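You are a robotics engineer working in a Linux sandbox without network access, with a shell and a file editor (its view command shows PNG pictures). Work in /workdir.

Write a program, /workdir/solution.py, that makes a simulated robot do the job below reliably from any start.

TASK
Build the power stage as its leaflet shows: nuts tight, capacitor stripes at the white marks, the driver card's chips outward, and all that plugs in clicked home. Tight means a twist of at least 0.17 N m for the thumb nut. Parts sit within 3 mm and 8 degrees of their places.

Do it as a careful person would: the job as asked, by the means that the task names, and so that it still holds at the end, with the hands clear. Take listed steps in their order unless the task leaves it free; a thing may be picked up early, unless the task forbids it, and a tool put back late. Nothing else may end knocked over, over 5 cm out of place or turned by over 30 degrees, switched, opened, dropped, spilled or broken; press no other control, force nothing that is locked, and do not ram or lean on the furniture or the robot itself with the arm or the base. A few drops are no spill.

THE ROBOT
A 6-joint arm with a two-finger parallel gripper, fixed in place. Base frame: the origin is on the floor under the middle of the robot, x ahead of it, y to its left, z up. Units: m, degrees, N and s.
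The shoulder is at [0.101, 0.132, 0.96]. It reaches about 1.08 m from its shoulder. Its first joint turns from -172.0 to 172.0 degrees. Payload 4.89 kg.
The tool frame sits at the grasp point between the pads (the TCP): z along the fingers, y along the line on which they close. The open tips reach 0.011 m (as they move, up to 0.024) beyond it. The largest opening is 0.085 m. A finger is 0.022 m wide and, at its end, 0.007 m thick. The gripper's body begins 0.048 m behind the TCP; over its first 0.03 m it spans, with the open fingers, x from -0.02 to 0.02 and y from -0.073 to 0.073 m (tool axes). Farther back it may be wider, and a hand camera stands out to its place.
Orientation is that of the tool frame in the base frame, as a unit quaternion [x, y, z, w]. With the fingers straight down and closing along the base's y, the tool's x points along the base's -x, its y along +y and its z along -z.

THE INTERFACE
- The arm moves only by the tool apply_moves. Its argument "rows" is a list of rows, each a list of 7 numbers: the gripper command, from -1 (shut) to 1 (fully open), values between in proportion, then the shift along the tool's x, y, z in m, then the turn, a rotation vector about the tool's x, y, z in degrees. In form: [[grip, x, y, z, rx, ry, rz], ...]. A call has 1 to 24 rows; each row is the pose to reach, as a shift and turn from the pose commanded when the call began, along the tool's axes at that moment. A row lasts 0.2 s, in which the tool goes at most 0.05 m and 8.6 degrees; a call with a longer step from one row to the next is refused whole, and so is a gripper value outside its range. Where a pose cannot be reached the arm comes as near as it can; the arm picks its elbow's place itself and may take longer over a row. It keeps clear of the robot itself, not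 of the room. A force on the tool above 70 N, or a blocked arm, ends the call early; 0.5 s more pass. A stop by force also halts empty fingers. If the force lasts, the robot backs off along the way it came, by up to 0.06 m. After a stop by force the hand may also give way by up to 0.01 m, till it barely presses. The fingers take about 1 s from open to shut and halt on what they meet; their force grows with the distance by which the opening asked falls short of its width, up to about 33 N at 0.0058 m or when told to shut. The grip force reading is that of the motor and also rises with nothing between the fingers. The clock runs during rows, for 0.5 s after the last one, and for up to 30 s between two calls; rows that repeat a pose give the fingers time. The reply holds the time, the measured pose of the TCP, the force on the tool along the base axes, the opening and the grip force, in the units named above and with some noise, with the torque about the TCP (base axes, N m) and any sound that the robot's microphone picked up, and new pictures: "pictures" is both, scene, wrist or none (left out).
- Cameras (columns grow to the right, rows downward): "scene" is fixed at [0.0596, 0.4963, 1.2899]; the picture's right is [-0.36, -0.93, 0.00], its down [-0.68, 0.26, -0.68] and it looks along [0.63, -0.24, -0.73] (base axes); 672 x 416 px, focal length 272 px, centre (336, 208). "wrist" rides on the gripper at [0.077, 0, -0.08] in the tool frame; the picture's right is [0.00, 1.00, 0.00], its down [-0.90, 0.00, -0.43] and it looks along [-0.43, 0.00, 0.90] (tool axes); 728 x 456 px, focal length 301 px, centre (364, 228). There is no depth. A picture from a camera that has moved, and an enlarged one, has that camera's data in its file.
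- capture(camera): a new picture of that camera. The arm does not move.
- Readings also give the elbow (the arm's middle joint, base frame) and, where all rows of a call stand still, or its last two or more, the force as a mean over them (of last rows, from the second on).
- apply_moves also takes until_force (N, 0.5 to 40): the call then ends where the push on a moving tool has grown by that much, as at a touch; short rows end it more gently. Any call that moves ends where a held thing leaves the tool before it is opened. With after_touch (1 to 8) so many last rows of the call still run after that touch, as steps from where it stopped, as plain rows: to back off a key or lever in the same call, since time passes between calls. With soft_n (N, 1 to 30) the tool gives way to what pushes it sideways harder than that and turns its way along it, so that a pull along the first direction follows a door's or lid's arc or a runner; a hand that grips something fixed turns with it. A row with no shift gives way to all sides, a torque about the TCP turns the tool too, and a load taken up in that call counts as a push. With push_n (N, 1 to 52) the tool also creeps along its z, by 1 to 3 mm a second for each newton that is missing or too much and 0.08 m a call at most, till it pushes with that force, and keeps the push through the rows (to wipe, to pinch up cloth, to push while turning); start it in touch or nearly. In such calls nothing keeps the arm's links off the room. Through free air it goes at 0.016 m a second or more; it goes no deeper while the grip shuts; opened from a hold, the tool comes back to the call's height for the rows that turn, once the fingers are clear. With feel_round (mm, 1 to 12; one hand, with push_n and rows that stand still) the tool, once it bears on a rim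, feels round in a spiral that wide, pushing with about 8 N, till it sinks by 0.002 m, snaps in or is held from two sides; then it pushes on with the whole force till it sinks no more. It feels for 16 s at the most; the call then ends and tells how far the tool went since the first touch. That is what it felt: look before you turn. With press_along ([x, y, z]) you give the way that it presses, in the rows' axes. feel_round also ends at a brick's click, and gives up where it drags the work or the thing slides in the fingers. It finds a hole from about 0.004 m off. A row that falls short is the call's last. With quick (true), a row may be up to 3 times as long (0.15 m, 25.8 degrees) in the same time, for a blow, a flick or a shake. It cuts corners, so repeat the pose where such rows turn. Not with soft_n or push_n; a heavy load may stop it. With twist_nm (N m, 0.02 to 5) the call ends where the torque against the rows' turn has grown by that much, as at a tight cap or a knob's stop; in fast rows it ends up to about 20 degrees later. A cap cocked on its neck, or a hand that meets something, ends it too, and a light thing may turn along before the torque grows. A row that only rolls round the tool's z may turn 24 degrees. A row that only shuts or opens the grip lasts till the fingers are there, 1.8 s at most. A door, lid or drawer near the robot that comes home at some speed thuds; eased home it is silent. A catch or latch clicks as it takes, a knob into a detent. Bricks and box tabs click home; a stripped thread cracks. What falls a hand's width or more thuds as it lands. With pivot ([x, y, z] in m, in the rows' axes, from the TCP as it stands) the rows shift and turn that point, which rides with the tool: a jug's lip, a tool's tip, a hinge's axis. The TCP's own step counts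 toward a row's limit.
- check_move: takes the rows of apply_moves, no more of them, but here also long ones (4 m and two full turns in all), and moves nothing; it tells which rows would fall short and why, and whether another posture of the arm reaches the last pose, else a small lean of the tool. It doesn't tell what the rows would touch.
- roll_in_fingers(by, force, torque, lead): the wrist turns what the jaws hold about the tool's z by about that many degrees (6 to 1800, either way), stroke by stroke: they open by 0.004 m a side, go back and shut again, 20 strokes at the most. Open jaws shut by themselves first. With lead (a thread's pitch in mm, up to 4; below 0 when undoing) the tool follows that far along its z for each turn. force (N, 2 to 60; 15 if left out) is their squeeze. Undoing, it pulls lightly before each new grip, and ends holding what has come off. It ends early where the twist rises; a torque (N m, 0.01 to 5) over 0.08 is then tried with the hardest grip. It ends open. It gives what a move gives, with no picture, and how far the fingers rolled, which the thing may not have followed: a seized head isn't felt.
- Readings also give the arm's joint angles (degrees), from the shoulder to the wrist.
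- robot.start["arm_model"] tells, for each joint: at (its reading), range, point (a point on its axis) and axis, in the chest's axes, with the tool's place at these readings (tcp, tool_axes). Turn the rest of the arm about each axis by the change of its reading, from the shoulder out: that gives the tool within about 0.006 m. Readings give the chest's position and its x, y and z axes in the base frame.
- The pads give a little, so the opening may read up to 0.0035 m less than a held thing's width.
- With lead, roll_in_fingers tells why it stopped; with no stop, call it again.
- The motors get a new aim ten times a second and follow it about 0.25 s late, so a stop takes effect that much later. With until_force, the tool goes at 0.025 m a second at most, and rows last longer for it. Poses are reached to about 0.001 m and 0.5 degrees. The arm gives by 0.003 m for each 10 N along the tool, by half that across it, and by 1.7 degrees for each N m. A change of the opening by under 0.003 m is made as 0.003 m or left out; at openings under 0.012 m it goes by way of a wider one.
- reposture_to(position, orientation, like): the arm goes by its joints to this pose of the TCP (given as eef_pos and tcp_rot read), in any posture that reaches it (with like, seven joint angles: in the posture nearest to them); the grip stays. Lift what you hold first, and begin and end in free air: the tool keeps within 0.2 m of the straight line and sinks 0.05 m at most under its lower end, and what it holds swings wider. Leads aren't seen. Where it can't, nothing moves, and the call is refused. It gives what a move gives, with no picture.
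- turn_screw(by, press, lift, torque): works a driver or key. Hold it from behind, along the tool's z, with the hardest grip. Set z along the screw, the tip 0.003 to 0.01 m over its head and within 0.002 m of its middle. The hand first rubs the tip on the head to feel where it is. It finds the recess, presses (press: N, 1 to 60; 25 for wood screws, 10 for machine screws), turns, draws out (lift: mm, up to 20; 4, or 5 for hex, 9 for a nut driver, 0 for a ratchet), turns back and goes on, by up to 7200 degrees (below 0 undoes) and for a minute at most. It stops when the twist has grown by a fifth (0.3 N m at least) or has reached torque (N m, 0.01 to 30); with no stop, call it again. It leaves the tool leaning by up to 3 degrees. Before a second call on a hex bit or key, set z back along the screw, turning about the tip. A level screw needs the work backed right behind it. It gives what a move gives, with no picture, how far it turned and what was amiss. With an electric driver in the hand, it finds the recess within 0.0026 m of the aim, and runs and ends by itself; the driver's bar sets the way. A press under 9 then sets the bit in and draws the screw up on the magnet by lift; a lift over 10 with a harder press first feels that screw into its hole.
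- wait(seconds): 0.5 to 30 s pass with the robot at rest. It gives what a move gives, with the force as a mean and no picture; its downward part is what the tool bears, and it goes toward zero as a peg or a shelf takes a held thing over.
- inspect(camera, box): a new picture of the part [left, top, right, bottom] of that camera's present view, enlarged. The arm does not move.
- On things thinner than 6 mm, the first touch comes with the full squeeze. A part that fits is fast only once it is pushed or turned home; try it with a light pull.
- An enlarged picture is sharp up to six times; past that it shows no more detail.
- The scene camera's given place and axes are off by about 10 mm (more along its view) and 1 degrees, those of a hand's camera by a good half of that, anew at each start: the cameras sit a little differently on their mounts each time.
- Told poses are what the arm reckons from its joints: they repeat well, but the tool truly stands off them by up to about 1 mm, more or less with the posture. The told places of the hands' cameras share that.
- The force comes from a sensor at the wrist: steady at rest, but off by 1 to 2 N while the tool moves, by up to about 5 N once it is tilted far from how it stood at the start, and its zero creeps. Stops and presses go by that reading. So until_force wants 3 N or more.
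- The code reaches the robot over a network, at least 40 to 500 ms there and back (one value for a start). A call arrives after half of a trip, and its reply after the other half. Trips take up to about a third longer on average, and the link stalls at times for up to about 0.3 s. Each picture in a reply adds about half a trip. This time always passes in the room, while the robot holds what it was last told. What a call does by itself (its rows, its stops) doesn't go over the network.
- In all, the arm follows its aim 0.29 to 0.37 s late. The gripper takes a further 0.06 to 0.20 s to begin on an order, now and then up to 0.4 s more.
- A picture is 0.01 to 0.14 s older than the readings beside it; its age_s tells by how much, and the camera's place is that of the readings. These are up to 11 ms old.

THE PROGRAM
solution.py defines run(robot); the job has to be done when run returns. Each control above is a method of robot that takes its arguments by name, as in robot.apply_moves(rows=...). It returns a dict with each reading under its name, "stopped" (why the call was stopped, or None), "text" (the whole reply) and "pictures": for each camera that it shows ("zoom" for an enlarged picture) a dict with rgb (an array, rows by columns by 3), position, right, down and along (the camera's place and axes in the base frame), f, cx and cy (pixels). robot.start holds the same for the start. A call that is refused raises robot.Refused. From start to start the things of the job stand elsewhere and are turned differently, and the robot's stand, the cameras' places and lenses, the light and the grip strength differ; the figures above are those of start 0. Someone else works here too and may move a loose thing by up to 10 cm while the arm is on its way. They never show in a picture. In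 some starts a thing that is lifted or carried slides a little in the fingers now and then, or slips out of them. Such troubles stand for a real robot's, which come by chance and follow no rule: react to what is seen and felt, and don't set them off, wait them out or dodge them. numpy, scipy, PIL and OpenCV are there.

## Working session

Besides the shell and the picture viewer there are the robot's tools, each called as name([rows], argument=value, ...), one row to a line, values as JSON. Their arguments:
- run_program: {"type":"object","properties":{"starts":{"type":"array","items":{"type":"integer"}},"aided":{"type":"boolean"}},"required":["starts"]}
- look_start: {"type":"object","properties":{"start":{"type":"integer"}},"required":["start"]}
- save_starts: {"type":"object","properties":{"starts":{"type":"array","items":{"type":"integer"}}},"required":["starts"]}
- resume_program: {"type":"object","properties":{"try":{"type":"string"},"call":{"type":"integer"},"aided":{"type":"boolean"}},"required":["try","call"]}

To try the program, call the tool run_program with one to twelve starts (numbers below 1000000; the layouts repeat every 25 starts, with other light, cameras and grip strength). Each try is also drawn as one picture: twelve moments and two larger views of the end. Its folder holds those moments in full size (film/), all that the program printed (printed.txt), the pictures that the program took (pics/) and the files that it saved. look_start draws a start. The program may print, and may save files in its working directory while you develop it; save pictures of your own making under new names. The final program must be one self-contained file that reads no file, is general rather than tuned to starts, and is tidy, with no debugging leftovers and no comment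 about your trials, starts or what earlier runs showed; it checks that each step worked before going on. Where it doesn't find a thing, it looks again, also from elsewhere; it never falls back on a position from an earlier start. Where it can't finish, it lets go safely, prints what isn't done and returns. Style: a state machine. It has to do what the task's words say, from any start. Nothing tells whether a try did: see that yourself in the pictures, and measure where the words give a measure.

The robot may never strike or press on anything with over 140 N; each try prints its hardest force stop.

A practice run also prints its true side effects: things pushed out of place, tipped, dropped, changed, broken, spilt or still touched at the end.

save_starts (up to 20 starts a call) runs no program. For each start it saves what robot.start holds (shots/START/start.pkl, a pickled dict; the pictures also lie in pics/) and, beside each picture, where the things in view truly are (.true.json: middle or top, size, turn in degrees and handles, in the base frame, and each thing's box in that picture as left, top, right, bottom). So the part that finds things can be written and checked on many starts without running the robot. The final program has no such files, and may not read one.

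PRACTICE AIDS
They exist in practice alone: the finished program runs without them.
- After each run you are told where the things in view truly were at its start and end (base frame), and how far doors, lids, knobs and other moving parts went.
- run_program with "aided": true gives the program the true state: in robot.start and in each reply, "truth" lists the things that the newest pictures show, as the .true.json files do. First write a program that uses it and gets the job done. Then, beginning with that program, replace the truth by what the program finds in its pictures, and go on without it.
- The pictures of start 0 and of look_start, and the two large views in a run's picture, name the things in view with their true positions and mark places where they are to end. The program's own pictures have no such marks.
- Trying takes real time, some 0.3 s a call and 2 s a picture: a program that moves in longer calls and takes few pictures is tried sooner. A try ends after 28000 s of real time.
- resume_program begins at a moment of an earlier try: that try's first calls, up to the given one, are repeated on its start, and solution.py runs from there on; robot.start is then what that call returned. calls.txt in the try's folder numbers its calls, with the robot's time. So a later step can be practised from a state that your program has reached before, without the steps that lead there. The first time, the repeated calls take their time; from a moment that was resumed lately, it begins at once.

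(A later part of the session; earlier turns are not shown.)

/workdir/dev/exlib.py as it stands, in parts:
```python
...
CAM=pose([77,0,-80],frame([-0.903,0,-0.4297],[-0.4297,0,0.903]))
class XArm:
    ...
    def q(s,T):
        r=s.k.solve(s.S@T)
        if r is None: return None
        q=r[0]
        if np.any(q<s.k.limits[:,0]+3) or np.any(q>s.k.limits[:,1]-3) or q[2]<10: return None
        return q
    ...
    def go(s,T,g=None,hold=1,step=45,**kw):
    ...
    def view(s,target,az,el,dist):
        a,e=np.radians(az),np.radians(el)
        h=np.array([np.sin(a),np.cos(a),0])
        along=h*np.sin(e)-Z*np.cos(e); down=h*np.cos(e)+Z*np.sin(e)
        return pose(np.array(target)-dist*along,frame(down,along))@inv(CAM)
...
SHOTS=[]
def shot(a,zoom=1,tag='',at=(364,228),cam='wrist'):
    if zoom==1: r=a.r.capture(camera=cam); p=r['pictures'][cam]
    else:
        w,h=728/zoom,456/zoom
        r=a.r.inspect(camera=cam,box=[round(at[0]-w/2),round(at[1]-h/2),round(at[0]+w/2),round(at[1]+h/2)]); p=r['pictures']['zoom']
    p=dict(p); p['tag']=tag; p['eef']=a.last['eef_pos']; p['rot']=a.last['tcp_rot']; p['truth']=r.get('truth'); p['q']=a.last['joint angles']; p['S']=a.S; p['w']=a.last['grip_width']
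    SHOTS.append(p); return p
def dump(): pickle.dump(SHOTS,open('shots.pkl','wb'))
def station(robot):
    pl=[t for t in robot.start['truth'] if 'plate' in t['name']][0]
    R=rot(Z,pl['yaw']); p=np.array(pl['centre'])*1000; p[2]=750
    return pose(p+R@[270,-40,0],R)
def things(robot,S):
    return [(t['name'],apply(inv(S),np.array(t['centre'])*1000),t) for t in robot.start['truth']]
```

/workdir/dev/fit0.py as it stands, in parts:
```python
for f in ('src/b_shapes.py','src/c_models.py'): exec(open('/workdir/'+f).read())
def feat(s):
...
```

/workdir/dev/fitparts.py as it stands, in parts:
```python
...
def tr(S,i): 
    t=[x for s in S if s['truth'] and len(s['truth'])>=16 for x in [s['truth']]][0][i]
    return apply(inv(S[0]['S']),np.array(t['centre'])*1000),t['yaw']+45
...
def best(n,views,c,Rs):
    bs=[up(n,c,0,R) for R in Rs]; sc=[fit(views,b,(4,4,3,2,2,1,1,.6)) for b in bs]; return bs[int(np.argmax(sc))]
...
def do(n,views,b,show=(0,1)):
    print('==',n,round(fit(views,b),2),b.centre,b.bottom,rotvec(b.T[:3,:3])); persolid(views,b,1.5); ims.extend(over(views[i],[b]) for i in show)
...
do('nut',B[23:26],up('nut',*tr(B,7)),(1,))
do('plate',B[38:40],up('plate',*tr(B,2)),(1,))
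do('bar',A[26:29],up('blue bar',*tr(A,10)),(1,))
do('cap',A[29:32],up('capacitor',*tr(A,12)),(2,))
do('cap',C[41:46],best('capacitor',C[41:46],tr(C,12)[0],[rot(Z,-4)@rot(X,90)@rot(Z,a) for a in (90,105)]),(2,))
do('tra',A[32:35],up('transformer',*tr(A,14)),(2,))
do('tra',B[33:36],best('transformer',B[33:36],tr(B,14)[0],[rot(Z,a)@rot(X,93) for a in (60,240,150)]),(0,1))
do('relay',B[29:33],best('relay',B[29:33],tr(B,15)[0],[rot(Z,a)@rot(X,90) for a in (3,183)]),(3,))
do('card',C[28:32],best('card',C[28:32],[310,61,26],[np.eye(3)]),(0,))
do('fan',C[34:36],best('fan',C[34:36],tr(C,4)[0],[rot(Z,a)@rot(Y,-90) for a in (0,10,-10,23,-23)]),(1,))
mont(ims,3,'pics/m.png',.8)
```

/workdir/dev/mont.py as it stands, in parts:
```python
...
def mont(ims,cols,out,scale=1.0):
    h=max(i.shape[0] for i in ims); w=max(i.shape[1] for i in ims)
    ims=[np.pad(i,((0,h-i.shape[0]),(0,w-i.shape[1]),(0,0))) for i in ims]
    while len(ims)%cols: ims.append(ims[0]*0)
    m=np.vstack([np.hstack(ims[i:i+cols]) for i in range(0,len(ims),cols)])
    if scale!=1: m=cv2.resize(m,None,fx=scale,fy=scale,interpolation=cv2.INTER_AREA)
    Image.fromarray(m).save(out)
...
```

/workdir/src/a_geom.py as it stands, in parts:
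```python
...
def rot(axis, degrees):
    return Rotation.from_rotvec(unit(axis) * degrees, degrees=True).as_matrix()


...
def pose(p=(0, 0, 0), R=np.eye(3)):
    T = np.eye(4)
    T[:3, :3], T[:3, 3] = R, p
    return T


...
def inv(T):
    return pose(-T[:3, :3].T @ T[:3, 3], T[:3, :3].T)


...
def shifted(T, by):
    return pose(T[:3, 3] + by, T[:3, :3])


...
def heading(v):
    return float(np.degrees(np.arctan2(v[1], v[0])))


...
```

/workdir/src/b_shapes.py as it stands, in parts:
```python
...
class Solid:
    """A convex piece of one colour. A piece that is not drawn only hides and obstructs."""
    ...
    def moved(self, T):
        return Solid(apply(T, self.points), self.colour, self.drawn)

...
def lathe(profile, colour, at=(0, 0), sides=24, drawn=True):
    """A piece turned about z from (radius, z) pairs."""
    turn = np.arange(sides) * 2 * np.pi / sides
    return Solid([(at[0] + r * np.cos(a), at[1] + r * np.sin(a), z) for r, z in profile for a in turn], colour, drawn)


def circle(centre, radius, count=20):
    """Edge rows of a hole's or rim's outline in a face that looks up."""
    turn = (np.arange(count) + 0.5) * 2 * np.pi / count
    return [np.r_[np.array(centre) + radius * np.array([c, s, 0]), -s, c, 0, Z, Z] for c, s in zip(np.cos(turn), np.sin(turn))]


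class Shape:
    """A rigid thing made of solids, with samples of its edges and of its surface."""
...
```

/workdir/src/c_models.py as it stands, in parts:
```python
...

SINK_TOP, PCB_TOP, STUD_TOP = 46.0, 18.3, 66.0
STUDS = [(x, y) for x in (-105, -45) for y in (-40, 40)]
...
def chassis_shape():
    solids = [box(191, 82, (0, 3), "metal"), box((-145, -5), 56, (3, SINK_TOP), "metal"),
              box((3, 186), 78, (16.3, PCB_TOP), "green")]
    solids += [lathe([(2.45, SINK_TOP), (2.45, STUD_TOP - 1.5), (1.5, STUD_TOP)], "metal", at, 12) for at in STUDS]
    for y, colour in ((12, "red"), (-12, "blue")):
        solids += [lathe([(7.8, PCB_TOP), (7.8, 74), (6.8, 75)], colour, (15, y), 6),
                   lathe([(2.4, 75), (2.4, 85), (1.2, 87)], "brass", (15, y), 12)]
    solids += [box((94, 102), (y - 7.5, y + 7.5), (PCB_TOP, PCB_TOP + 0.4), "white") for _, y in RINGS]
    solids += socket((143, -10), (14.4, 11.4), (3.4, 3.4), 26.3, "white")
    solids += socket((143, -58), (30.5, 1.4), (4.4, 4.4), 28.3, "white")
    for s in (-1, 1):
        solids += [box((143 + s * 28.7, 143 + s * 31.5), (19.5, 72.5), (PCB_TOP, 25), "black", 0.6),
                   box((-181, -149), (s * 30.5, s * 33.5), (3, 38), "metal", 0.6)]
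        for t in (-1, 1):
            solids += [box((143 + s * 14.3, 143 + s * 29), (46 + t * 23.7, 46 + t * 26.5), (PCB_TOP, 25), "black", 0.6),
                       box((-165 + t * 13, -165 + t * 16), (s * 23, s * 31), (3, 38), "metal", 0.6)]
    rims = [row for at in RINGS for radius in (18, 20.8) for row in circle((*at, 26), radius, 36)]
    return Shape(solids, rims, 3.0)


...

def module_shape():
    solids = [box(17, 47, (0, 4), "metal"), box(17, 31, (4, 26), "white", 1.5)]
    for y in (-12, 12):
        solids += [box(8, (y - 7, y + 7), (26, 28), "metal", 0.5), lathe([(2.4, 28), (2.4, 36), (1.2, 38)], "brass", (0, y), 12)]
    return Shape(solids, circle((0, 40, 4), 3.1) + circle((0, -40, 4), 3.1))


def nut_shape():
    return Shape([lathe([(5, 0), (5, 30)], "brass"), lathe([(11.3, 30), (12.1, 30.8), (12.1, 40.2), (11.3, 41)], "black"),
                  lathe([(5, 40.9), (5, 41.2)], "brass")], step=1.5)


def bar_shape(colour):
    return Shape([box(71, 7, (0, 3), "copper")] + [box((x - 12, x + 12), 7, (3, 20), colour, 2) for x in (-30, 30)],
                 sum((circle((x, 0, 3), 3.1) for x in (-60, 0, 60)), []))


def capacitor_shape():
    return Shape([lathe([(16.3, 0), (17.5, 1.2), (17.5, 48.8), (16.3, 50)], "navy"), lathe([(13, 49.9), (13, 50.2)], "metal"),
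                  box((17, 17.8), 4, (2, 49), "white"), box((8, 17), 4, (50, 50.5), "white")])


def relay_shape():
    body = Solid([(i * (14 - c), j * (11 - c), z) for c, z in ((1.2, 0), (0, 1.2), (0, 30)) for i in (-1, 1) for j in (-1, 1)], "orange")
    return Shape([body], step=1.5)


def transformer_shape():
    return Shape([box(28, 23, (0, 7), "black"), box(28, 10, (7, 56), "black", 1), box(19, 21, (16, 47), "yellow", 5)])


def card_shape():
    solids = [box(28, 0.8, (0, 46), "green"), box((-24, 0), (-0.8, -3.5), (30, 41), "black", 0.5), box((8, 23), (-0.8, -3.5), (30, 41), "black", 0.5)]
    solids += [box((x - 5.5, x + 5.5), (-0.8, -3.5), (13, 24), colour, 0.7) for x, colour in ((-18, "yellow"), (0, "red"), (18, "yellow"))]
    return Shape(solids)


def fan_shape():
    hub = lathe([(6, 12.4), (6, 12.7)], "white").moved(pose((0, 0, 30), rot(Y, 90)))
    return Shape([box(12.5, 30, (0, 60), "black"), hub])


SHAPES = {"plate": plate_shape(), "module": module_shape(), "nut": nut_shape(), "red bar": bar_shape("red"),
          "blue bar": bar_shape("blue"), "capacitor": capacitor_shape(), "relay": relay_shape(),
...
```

View /workdir/pics/m.png

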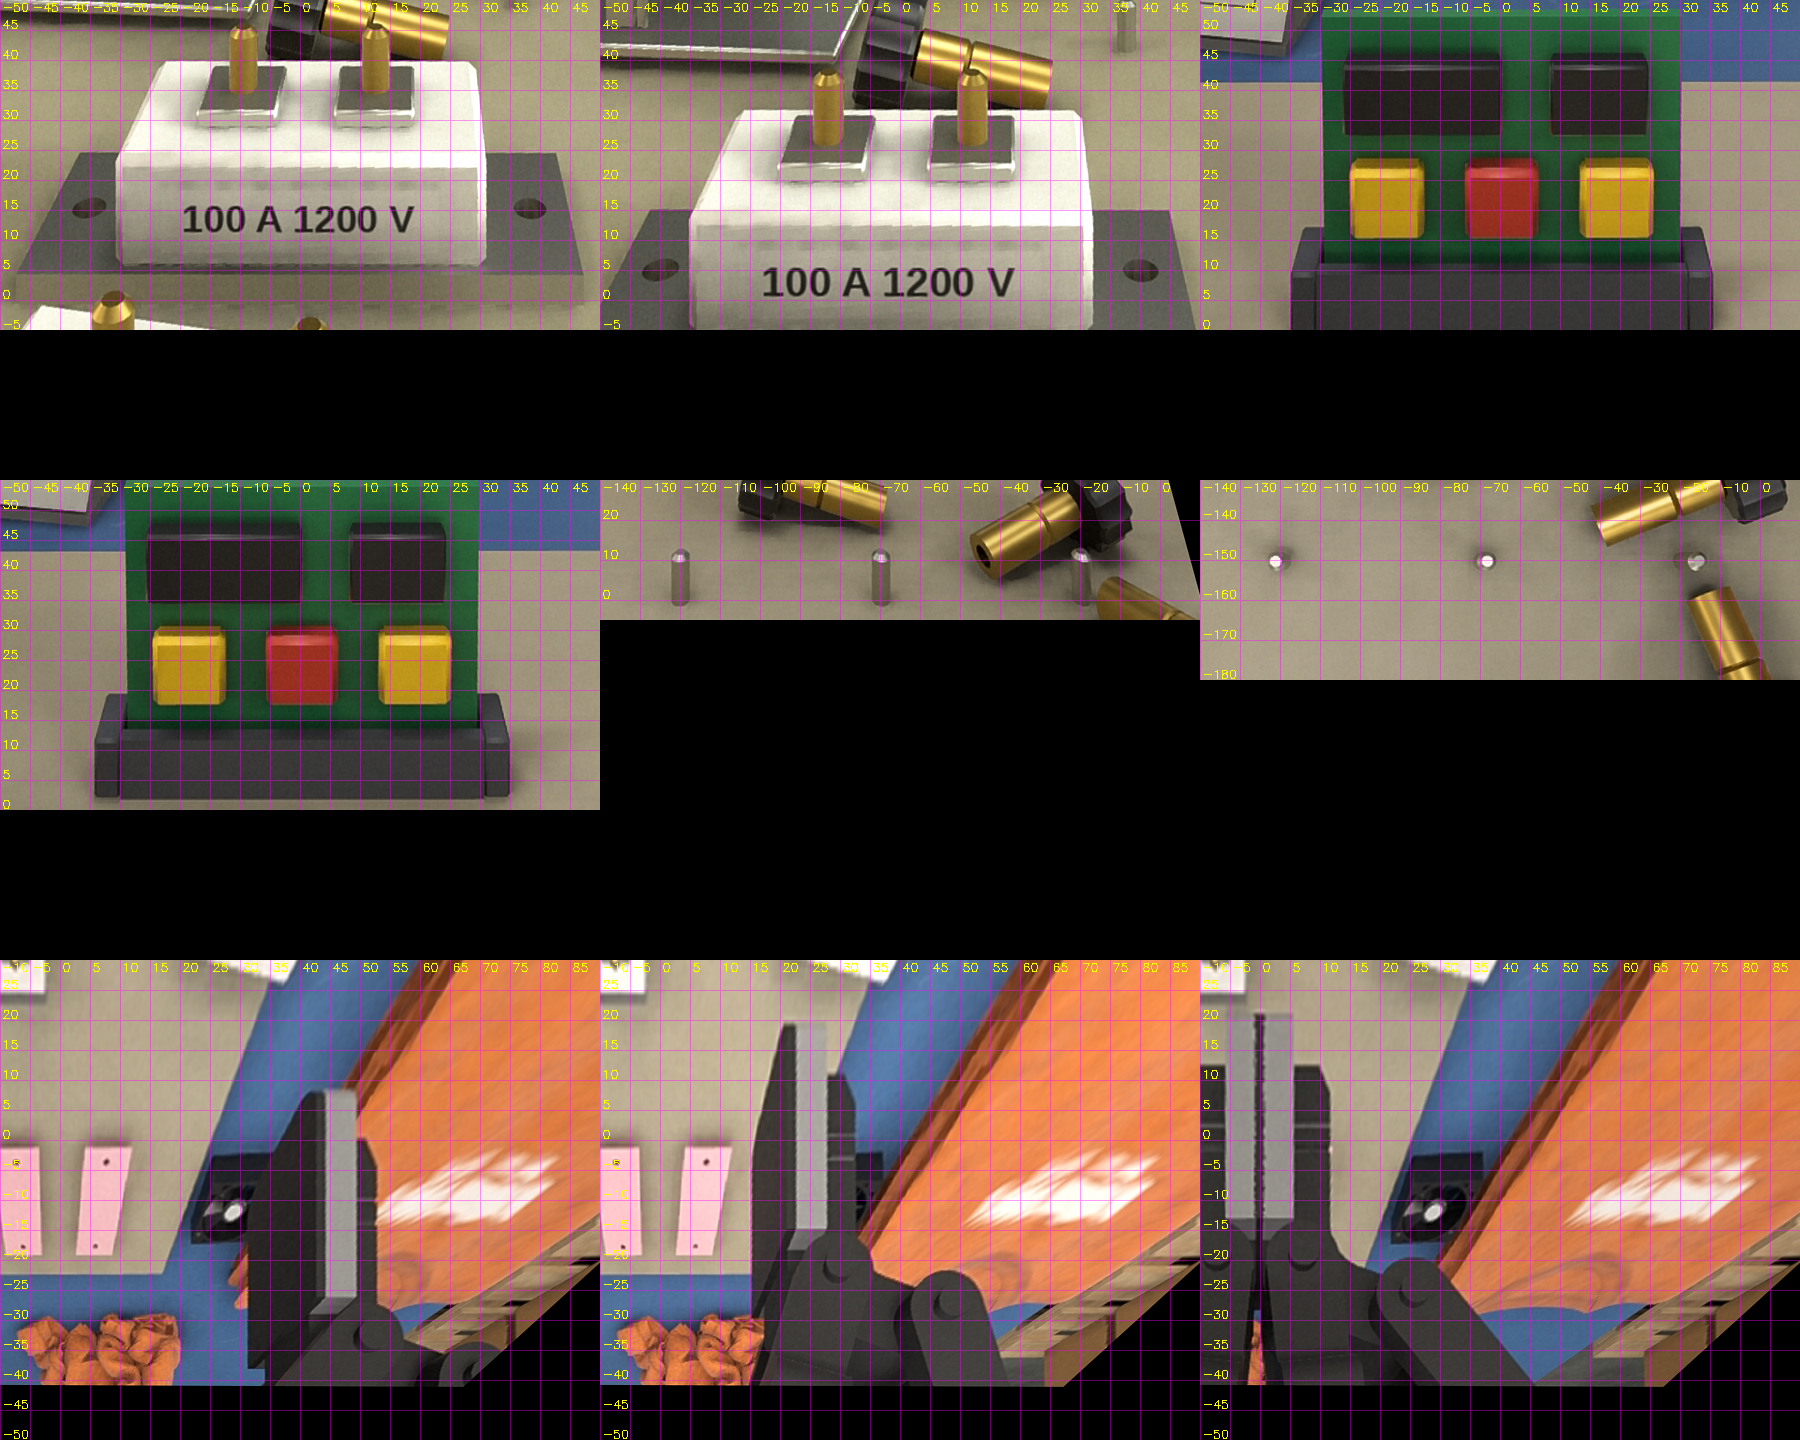

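```bash
cd /workdir; python3 - <<'EOF'
s=open('src/c_models.py').read()
s=s.replace('box(191, 82, (0, 3), "metal"), box((-145, -5), 56, (3, SINK_TOP)','box(190, 82, (0, 4), "metal"), box((-145, -5), 56, (4, SINK_TOP)')
s=s.replace('box((3, 186), 78, (16.3, PCB_TOP)','box((2.3, 186), 78, (16, PCB_TOP)').replace('46.0, 18.3, 66.0','46.0, 18.0, 66.0')
s=s.replace('box((94, 102), (y - 7.5, y + 7.5), (PCB_TOP, PCB_TOP + 0.4)','box((94.1, 101.7), (y - 7.5, y + 7.5), (PCB_TOP, PCB_TOP + 0.7)')
s=s.replace('(3, 38), "metal"','(4, 38), "metal"').replace('(s * 30.5, s * 33.5)','(s * 30.8, s * 33.7)').replace('(-165 + t * 13, -165 + t * 16)','(-165 + t * 13.3, -165 + t * 16)')
s=s.replace('[(7.8, PCB_TOP), (7.8, 74), (6.8, 75)]','[(7.6, PCB_TOP), (7.6, 74.2), (6.7, 75.2)]')
a=s.index('def module_shape'); b=s.index('SHAPES = ')
s=s[:a]+'''def module_shape():
    solids = [box(17, 47, (0, 5), "metal"), box(16.5, 31, (5, 23), "white", 1.2)]
    for y in (-12, 12):
        solids += [box(8, (y - 7, y + 7), (23, 26.5), "metal", 0.7),
                   lathe([(2.4, 26.5), (2.4, 36), (1.2, 38)], "brass", (0, y), 12)]
    return Shape(solids, circle((0, 40, 5), 3.1) + circle((0, -40, 5), 3.1))


def nut_shape():
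    return Shape([lathe([(5.3, 0), (5.3, 30)], "brass"), lathe([(5.05, 40.9), (5.05, 41.2)], "brass"),
                  lathe([(11.3, 30), (12.15, 30.8), (12.15, 40.2), (11.3, 41)], "black")], step=1.5)


def bar_shape(colour):
    return Shape([box(71, 7, (0, 3), "copper")] + [box((x - 12, x + 12), 7, (3, 20.2), colour, 2) for x in (-30, 30)],
                 sum((circle((x, 0, 3), 3.1) for x in (-60, 0, 60)), []))


def capacitor_shape():
    return Shape([lathe([(16.3, 0), (17.5, 1.2), (17.5, 48.8), (16.3, 50)], "navy"), lathe([(13.55, 49.9), (13.55, 50.2)], "metal"),
                  box((17, 17.7), 4.2, (1.7, 49.5), "white"), box((8.3, 17.3), 4.15, (50, 50.55), "white")])


def relay_shape():
    corners = [(i * (14 - c), j * (11 - c), z) for c, z in ((1.2, 0), (0, 1.2), (0, 30)) for i in (-1, 1) for j in (-1, 1)]
    return Shape([Solid(corners, "orange"), box(10, 7, (30, 30.15), "orange")], step=1.5)


def transformer_shape():
    return Shape([box(28, 23, (0, 7), "black"), box(27.7, 10, (7, 55), "black", 1), box(18.3, 21, (16.7, 46.3), "yellow", 5)])


def card_shape():
    solids = [box(30, 1, (0, 52), "green")] + [box(xs, (-1, -4), (33, 45), "black", 0.7) for xs in ((-26, 0), (8, 24))]
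    solids += [box((x - 6, x + 6), (-1, -4), (16, 28), colour, 0.8) for x, colour in ((-19, "yellow"), (0, "red"), (19, "yellow"))]
    return Shape(solids)


def fan_shape():
    hub = lathe([(6.2, 12.4), (6.2, 12.7)], "white").moved(pose((0, 0, 30), rot(Y, 90)))
    return Shape([box(12.5, 30, (0, 60), "black"), hub])


'''+s[b:]
open('src/c_models.py','w').write(s)
s=open('dev/fitparts.py').read()
s=s.replace("do('plate'","#").replace("do('bar'","#").replace("do('cap'","#").replace("do('tra'","#").replace("do('fan'","#")
s=s.replace("do('relay',B","do('relay',C[36:41],best('relay',C[36:41],tr(C,15)[0],[rot(Z,a)@rot(Y,90) for a in (20,200,10,30)]),(3,))\n#")
s=s.replace("mont(ims,3,'pics/m.png',.8)","mont(ims,4,'pics/m.png',.7)")
open('dev/fitparts.py','w').write(s)
EOF
python3 dev/fitparts.py
cat > dev/e1.py <<'EOF'
def aim(a,target,az,el,dist,zoom,tag,cy):
    tilt=np.degrees(np.arctan((228-cy)/300.7))
    for de in (0,10,20,30):
        T=a.view(target,az,el+de,dist)@CAM@pose(R=rot(X,-tilt))@inv(CAM)
        if a.q(T) is not None:
            a.go(T,hold=1); shot(a,zoom,tag,(364,cy)); return
    print('no view',tag,target,az)
def run(robot):
    S=station(robot); a=XArm(robot,S)
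    a.go(shifted(a.T,Z*max(0,300-a.T[2,3])))
    for az,el in [(0,15),(75,25),(-75,25),(0,50)]:
        aim(a,[10,0,20],az,el,330,1.7,'chassis',150)
    for u in (-400,-150,130,400):
        aim(a,[u,-70,0],np.degrees(np.arctan2(u,800))*.5,20,420,1.7,'survey',150)
    th=things(robot,S)
    for i in (4,1,2,5,6,8,10,11,12,13,14,15):
        n,t,_=th[i]; r=S@np.r_[t,1]; az0=-heading(S[:3,:3].T@[r[0]-60,r[1],0])+90
        for az in (-45,45) if i%2 else (45,-45):
            aim(a,t,az0+az,32,240,2.5,str(i),190)
    SHOTS[0]['start']=robot.start['truth']
    dump()
EOF
cat src/a_geom.py dev/exlib.py dev/e1.py > solution.py
```

```text
== module 0.58 [-264.45 -110.58   19.72] 0.46381888241160024 [ 0.14 -0.51  4.  ]
 0 metal  [-16.64 16.79] [-47.11 47.30] [-0.77 4.25] d [ 0.4 -0.2 -0.1  0.3 -0.8 -0.7] 97/226
 1 white  [-16.71 16.43] [-31.11 30.88] [5.18 23.40] d [-0.2 -0.1 -0.1 -0.1  0.2  0.4] 142/307
 2 metal  [-7.77 8.23] [-18.57 -5.33] [22.97 26.72] d [ 0.2  0.2  0.4 -0.3 -0.   0.2] 41/92
 3 brass  [-2.33 2.32] [-14.27 -9.73] [26.41 37.63] d [ 0.1 -0.1  0.1 -0.1 -0.1 -0.4] 27/70
 4 metal  [-7.79 8.24] [5.39 18.80] [22.97 26.58] d [ 0.2  0.2  0.4 -0.2 -0.   0.1] 38/87
 5 brass  [-2.18 2.37] [9.59 14.27] [26.34 37.70] d [ 0.2 -0.  -0.  -0.1 -0.2 -0.3] 30/65
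== nut 0.82 [ -69.32 -150.5    20.77] 0.11903939929623447 [-0.37 -0.47  0.88]
 0 brass  [-5.39 5.39] [-5.35 5.47] [0.04 30.00] d [-0.1  0.1 -0.1  0.2  0.  -0. ] 75/91
 1 brass  [-5.11 5.10] [-5.04 4.97] [40.90 41.25] d [-0.1  0.   0.  -0.1  0.   0.1] 35/78
 2 black  [-12.31 12.31] [-12.00 12.05] [30.10 40.87] d [-0.2  0.2  0.1 -0.1  0.1 -0.1] 49/176
== relay 0.85 [ 272.04 -226.04    4.28] -9.819859772999475 [-16.48  89.13  16.78]
 0 orange [-13.98 13.92] [-10.98 11.08] [-0.09 30.01] d [ 0.  -0.1  0.   0.1 -0.1  0. ] 357/641
 1 orange [-10.51 10.41] [-6.90 7.33] [30.34 30.37] d [-0.5  0.4  0.1  0.3  0.3  0.2] 52/69
== card 0.72 [309.09  61.72  26.25] 0.30989967217618836 [ 3.23 -0.02 -0.01]
 0 green  [-29.96 29.96] [-1.02 1.06] [0.65 51.96] d [ 0.  -0.  -0.   0.1  0.7 -0. ] 235/607
 1 black  [-26.29 -0.04] [-3.71 -0.62] [33.02 45.91] d [-0.3 -0.   0.3  0.4  0.   0.9] 30/79
 2 black  [7.91 24.13] [-4.25 -0.76] [33.23 45.39] d [-0.1  0.1 -0.3  0.2  0.2  0.4] 21/61
 3 yellow [-25.30 -12.99] [-4.25 -1.01] [15.40 28.24] d [-0.3  0.  -0.2 -0.  -0.6  0.2] 19/41
 4 red    [-6.23 6.08] [-3.95 -1.06] [15.25 28.18] d [-0.2  0.1  0.1 -0.1 -0.8  0.2] 20/38
 5 yellow [12.85 25.22] [-4.17 -1.01] [15.32 28.22] d [-0.1  0.2 -0.2 -0.  -0.7  0.2] 22/46
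```

View /workdir/pics/m.png

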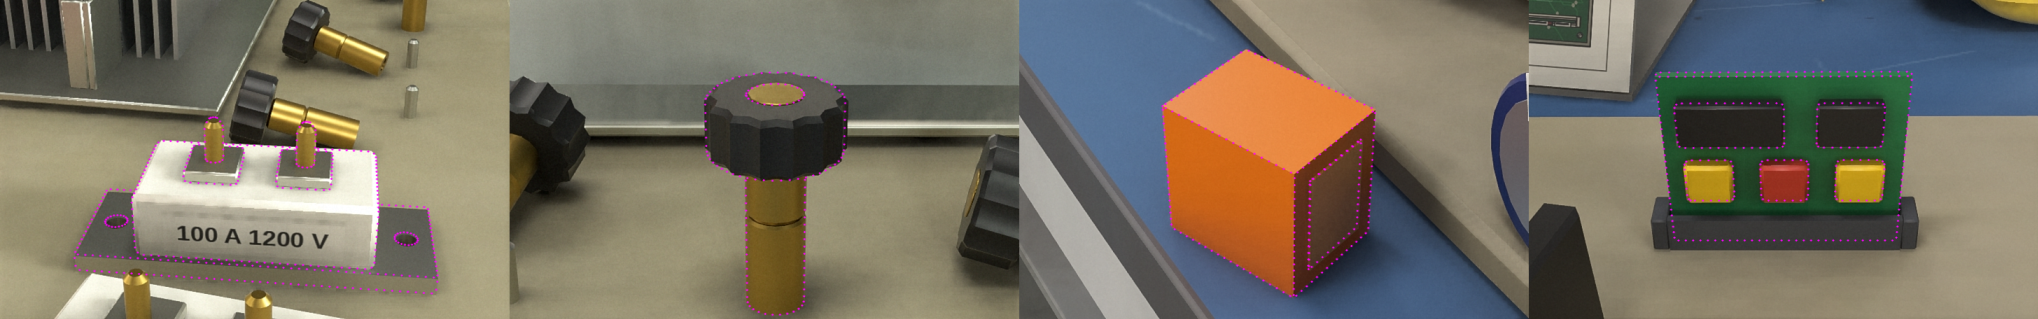

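```bash
cd /workdir; python3 - <<'EOF'
s=open('src/c_models.py').read()
s=s.replace('(5, 23), "white"','(5, 24), "white"').replace('(y - 7, y + 7), (23, 26.5)','(y - 6.8, y + 6.8), (24, 27.2)').replace('[(2.4, 26.5), (2.4, 36), (1.2, 38)]','[(2.35, 27), (2.35, 36.2), (1.2, 38.2)]')
s=s.replace('(5.3, 0), (5.3, 30)','(5.4, 0), (5.4, 30)').replace('box(10, 7, (30, 30.15), "orange")','box(10.5, 7.2, (30, 30.35), "orange")')
s=s.replace('(33, 45), "black"','(33, 45.5), "black"').replace('(x - 6, x + 6), (-1, -4), (16, 28)','(x - 6.1, x + 6.1), (-1, -4), (15.4, 28.2)')
open('src/c_models.py','w').write(s)
EOF
```

```text
(no output)
```

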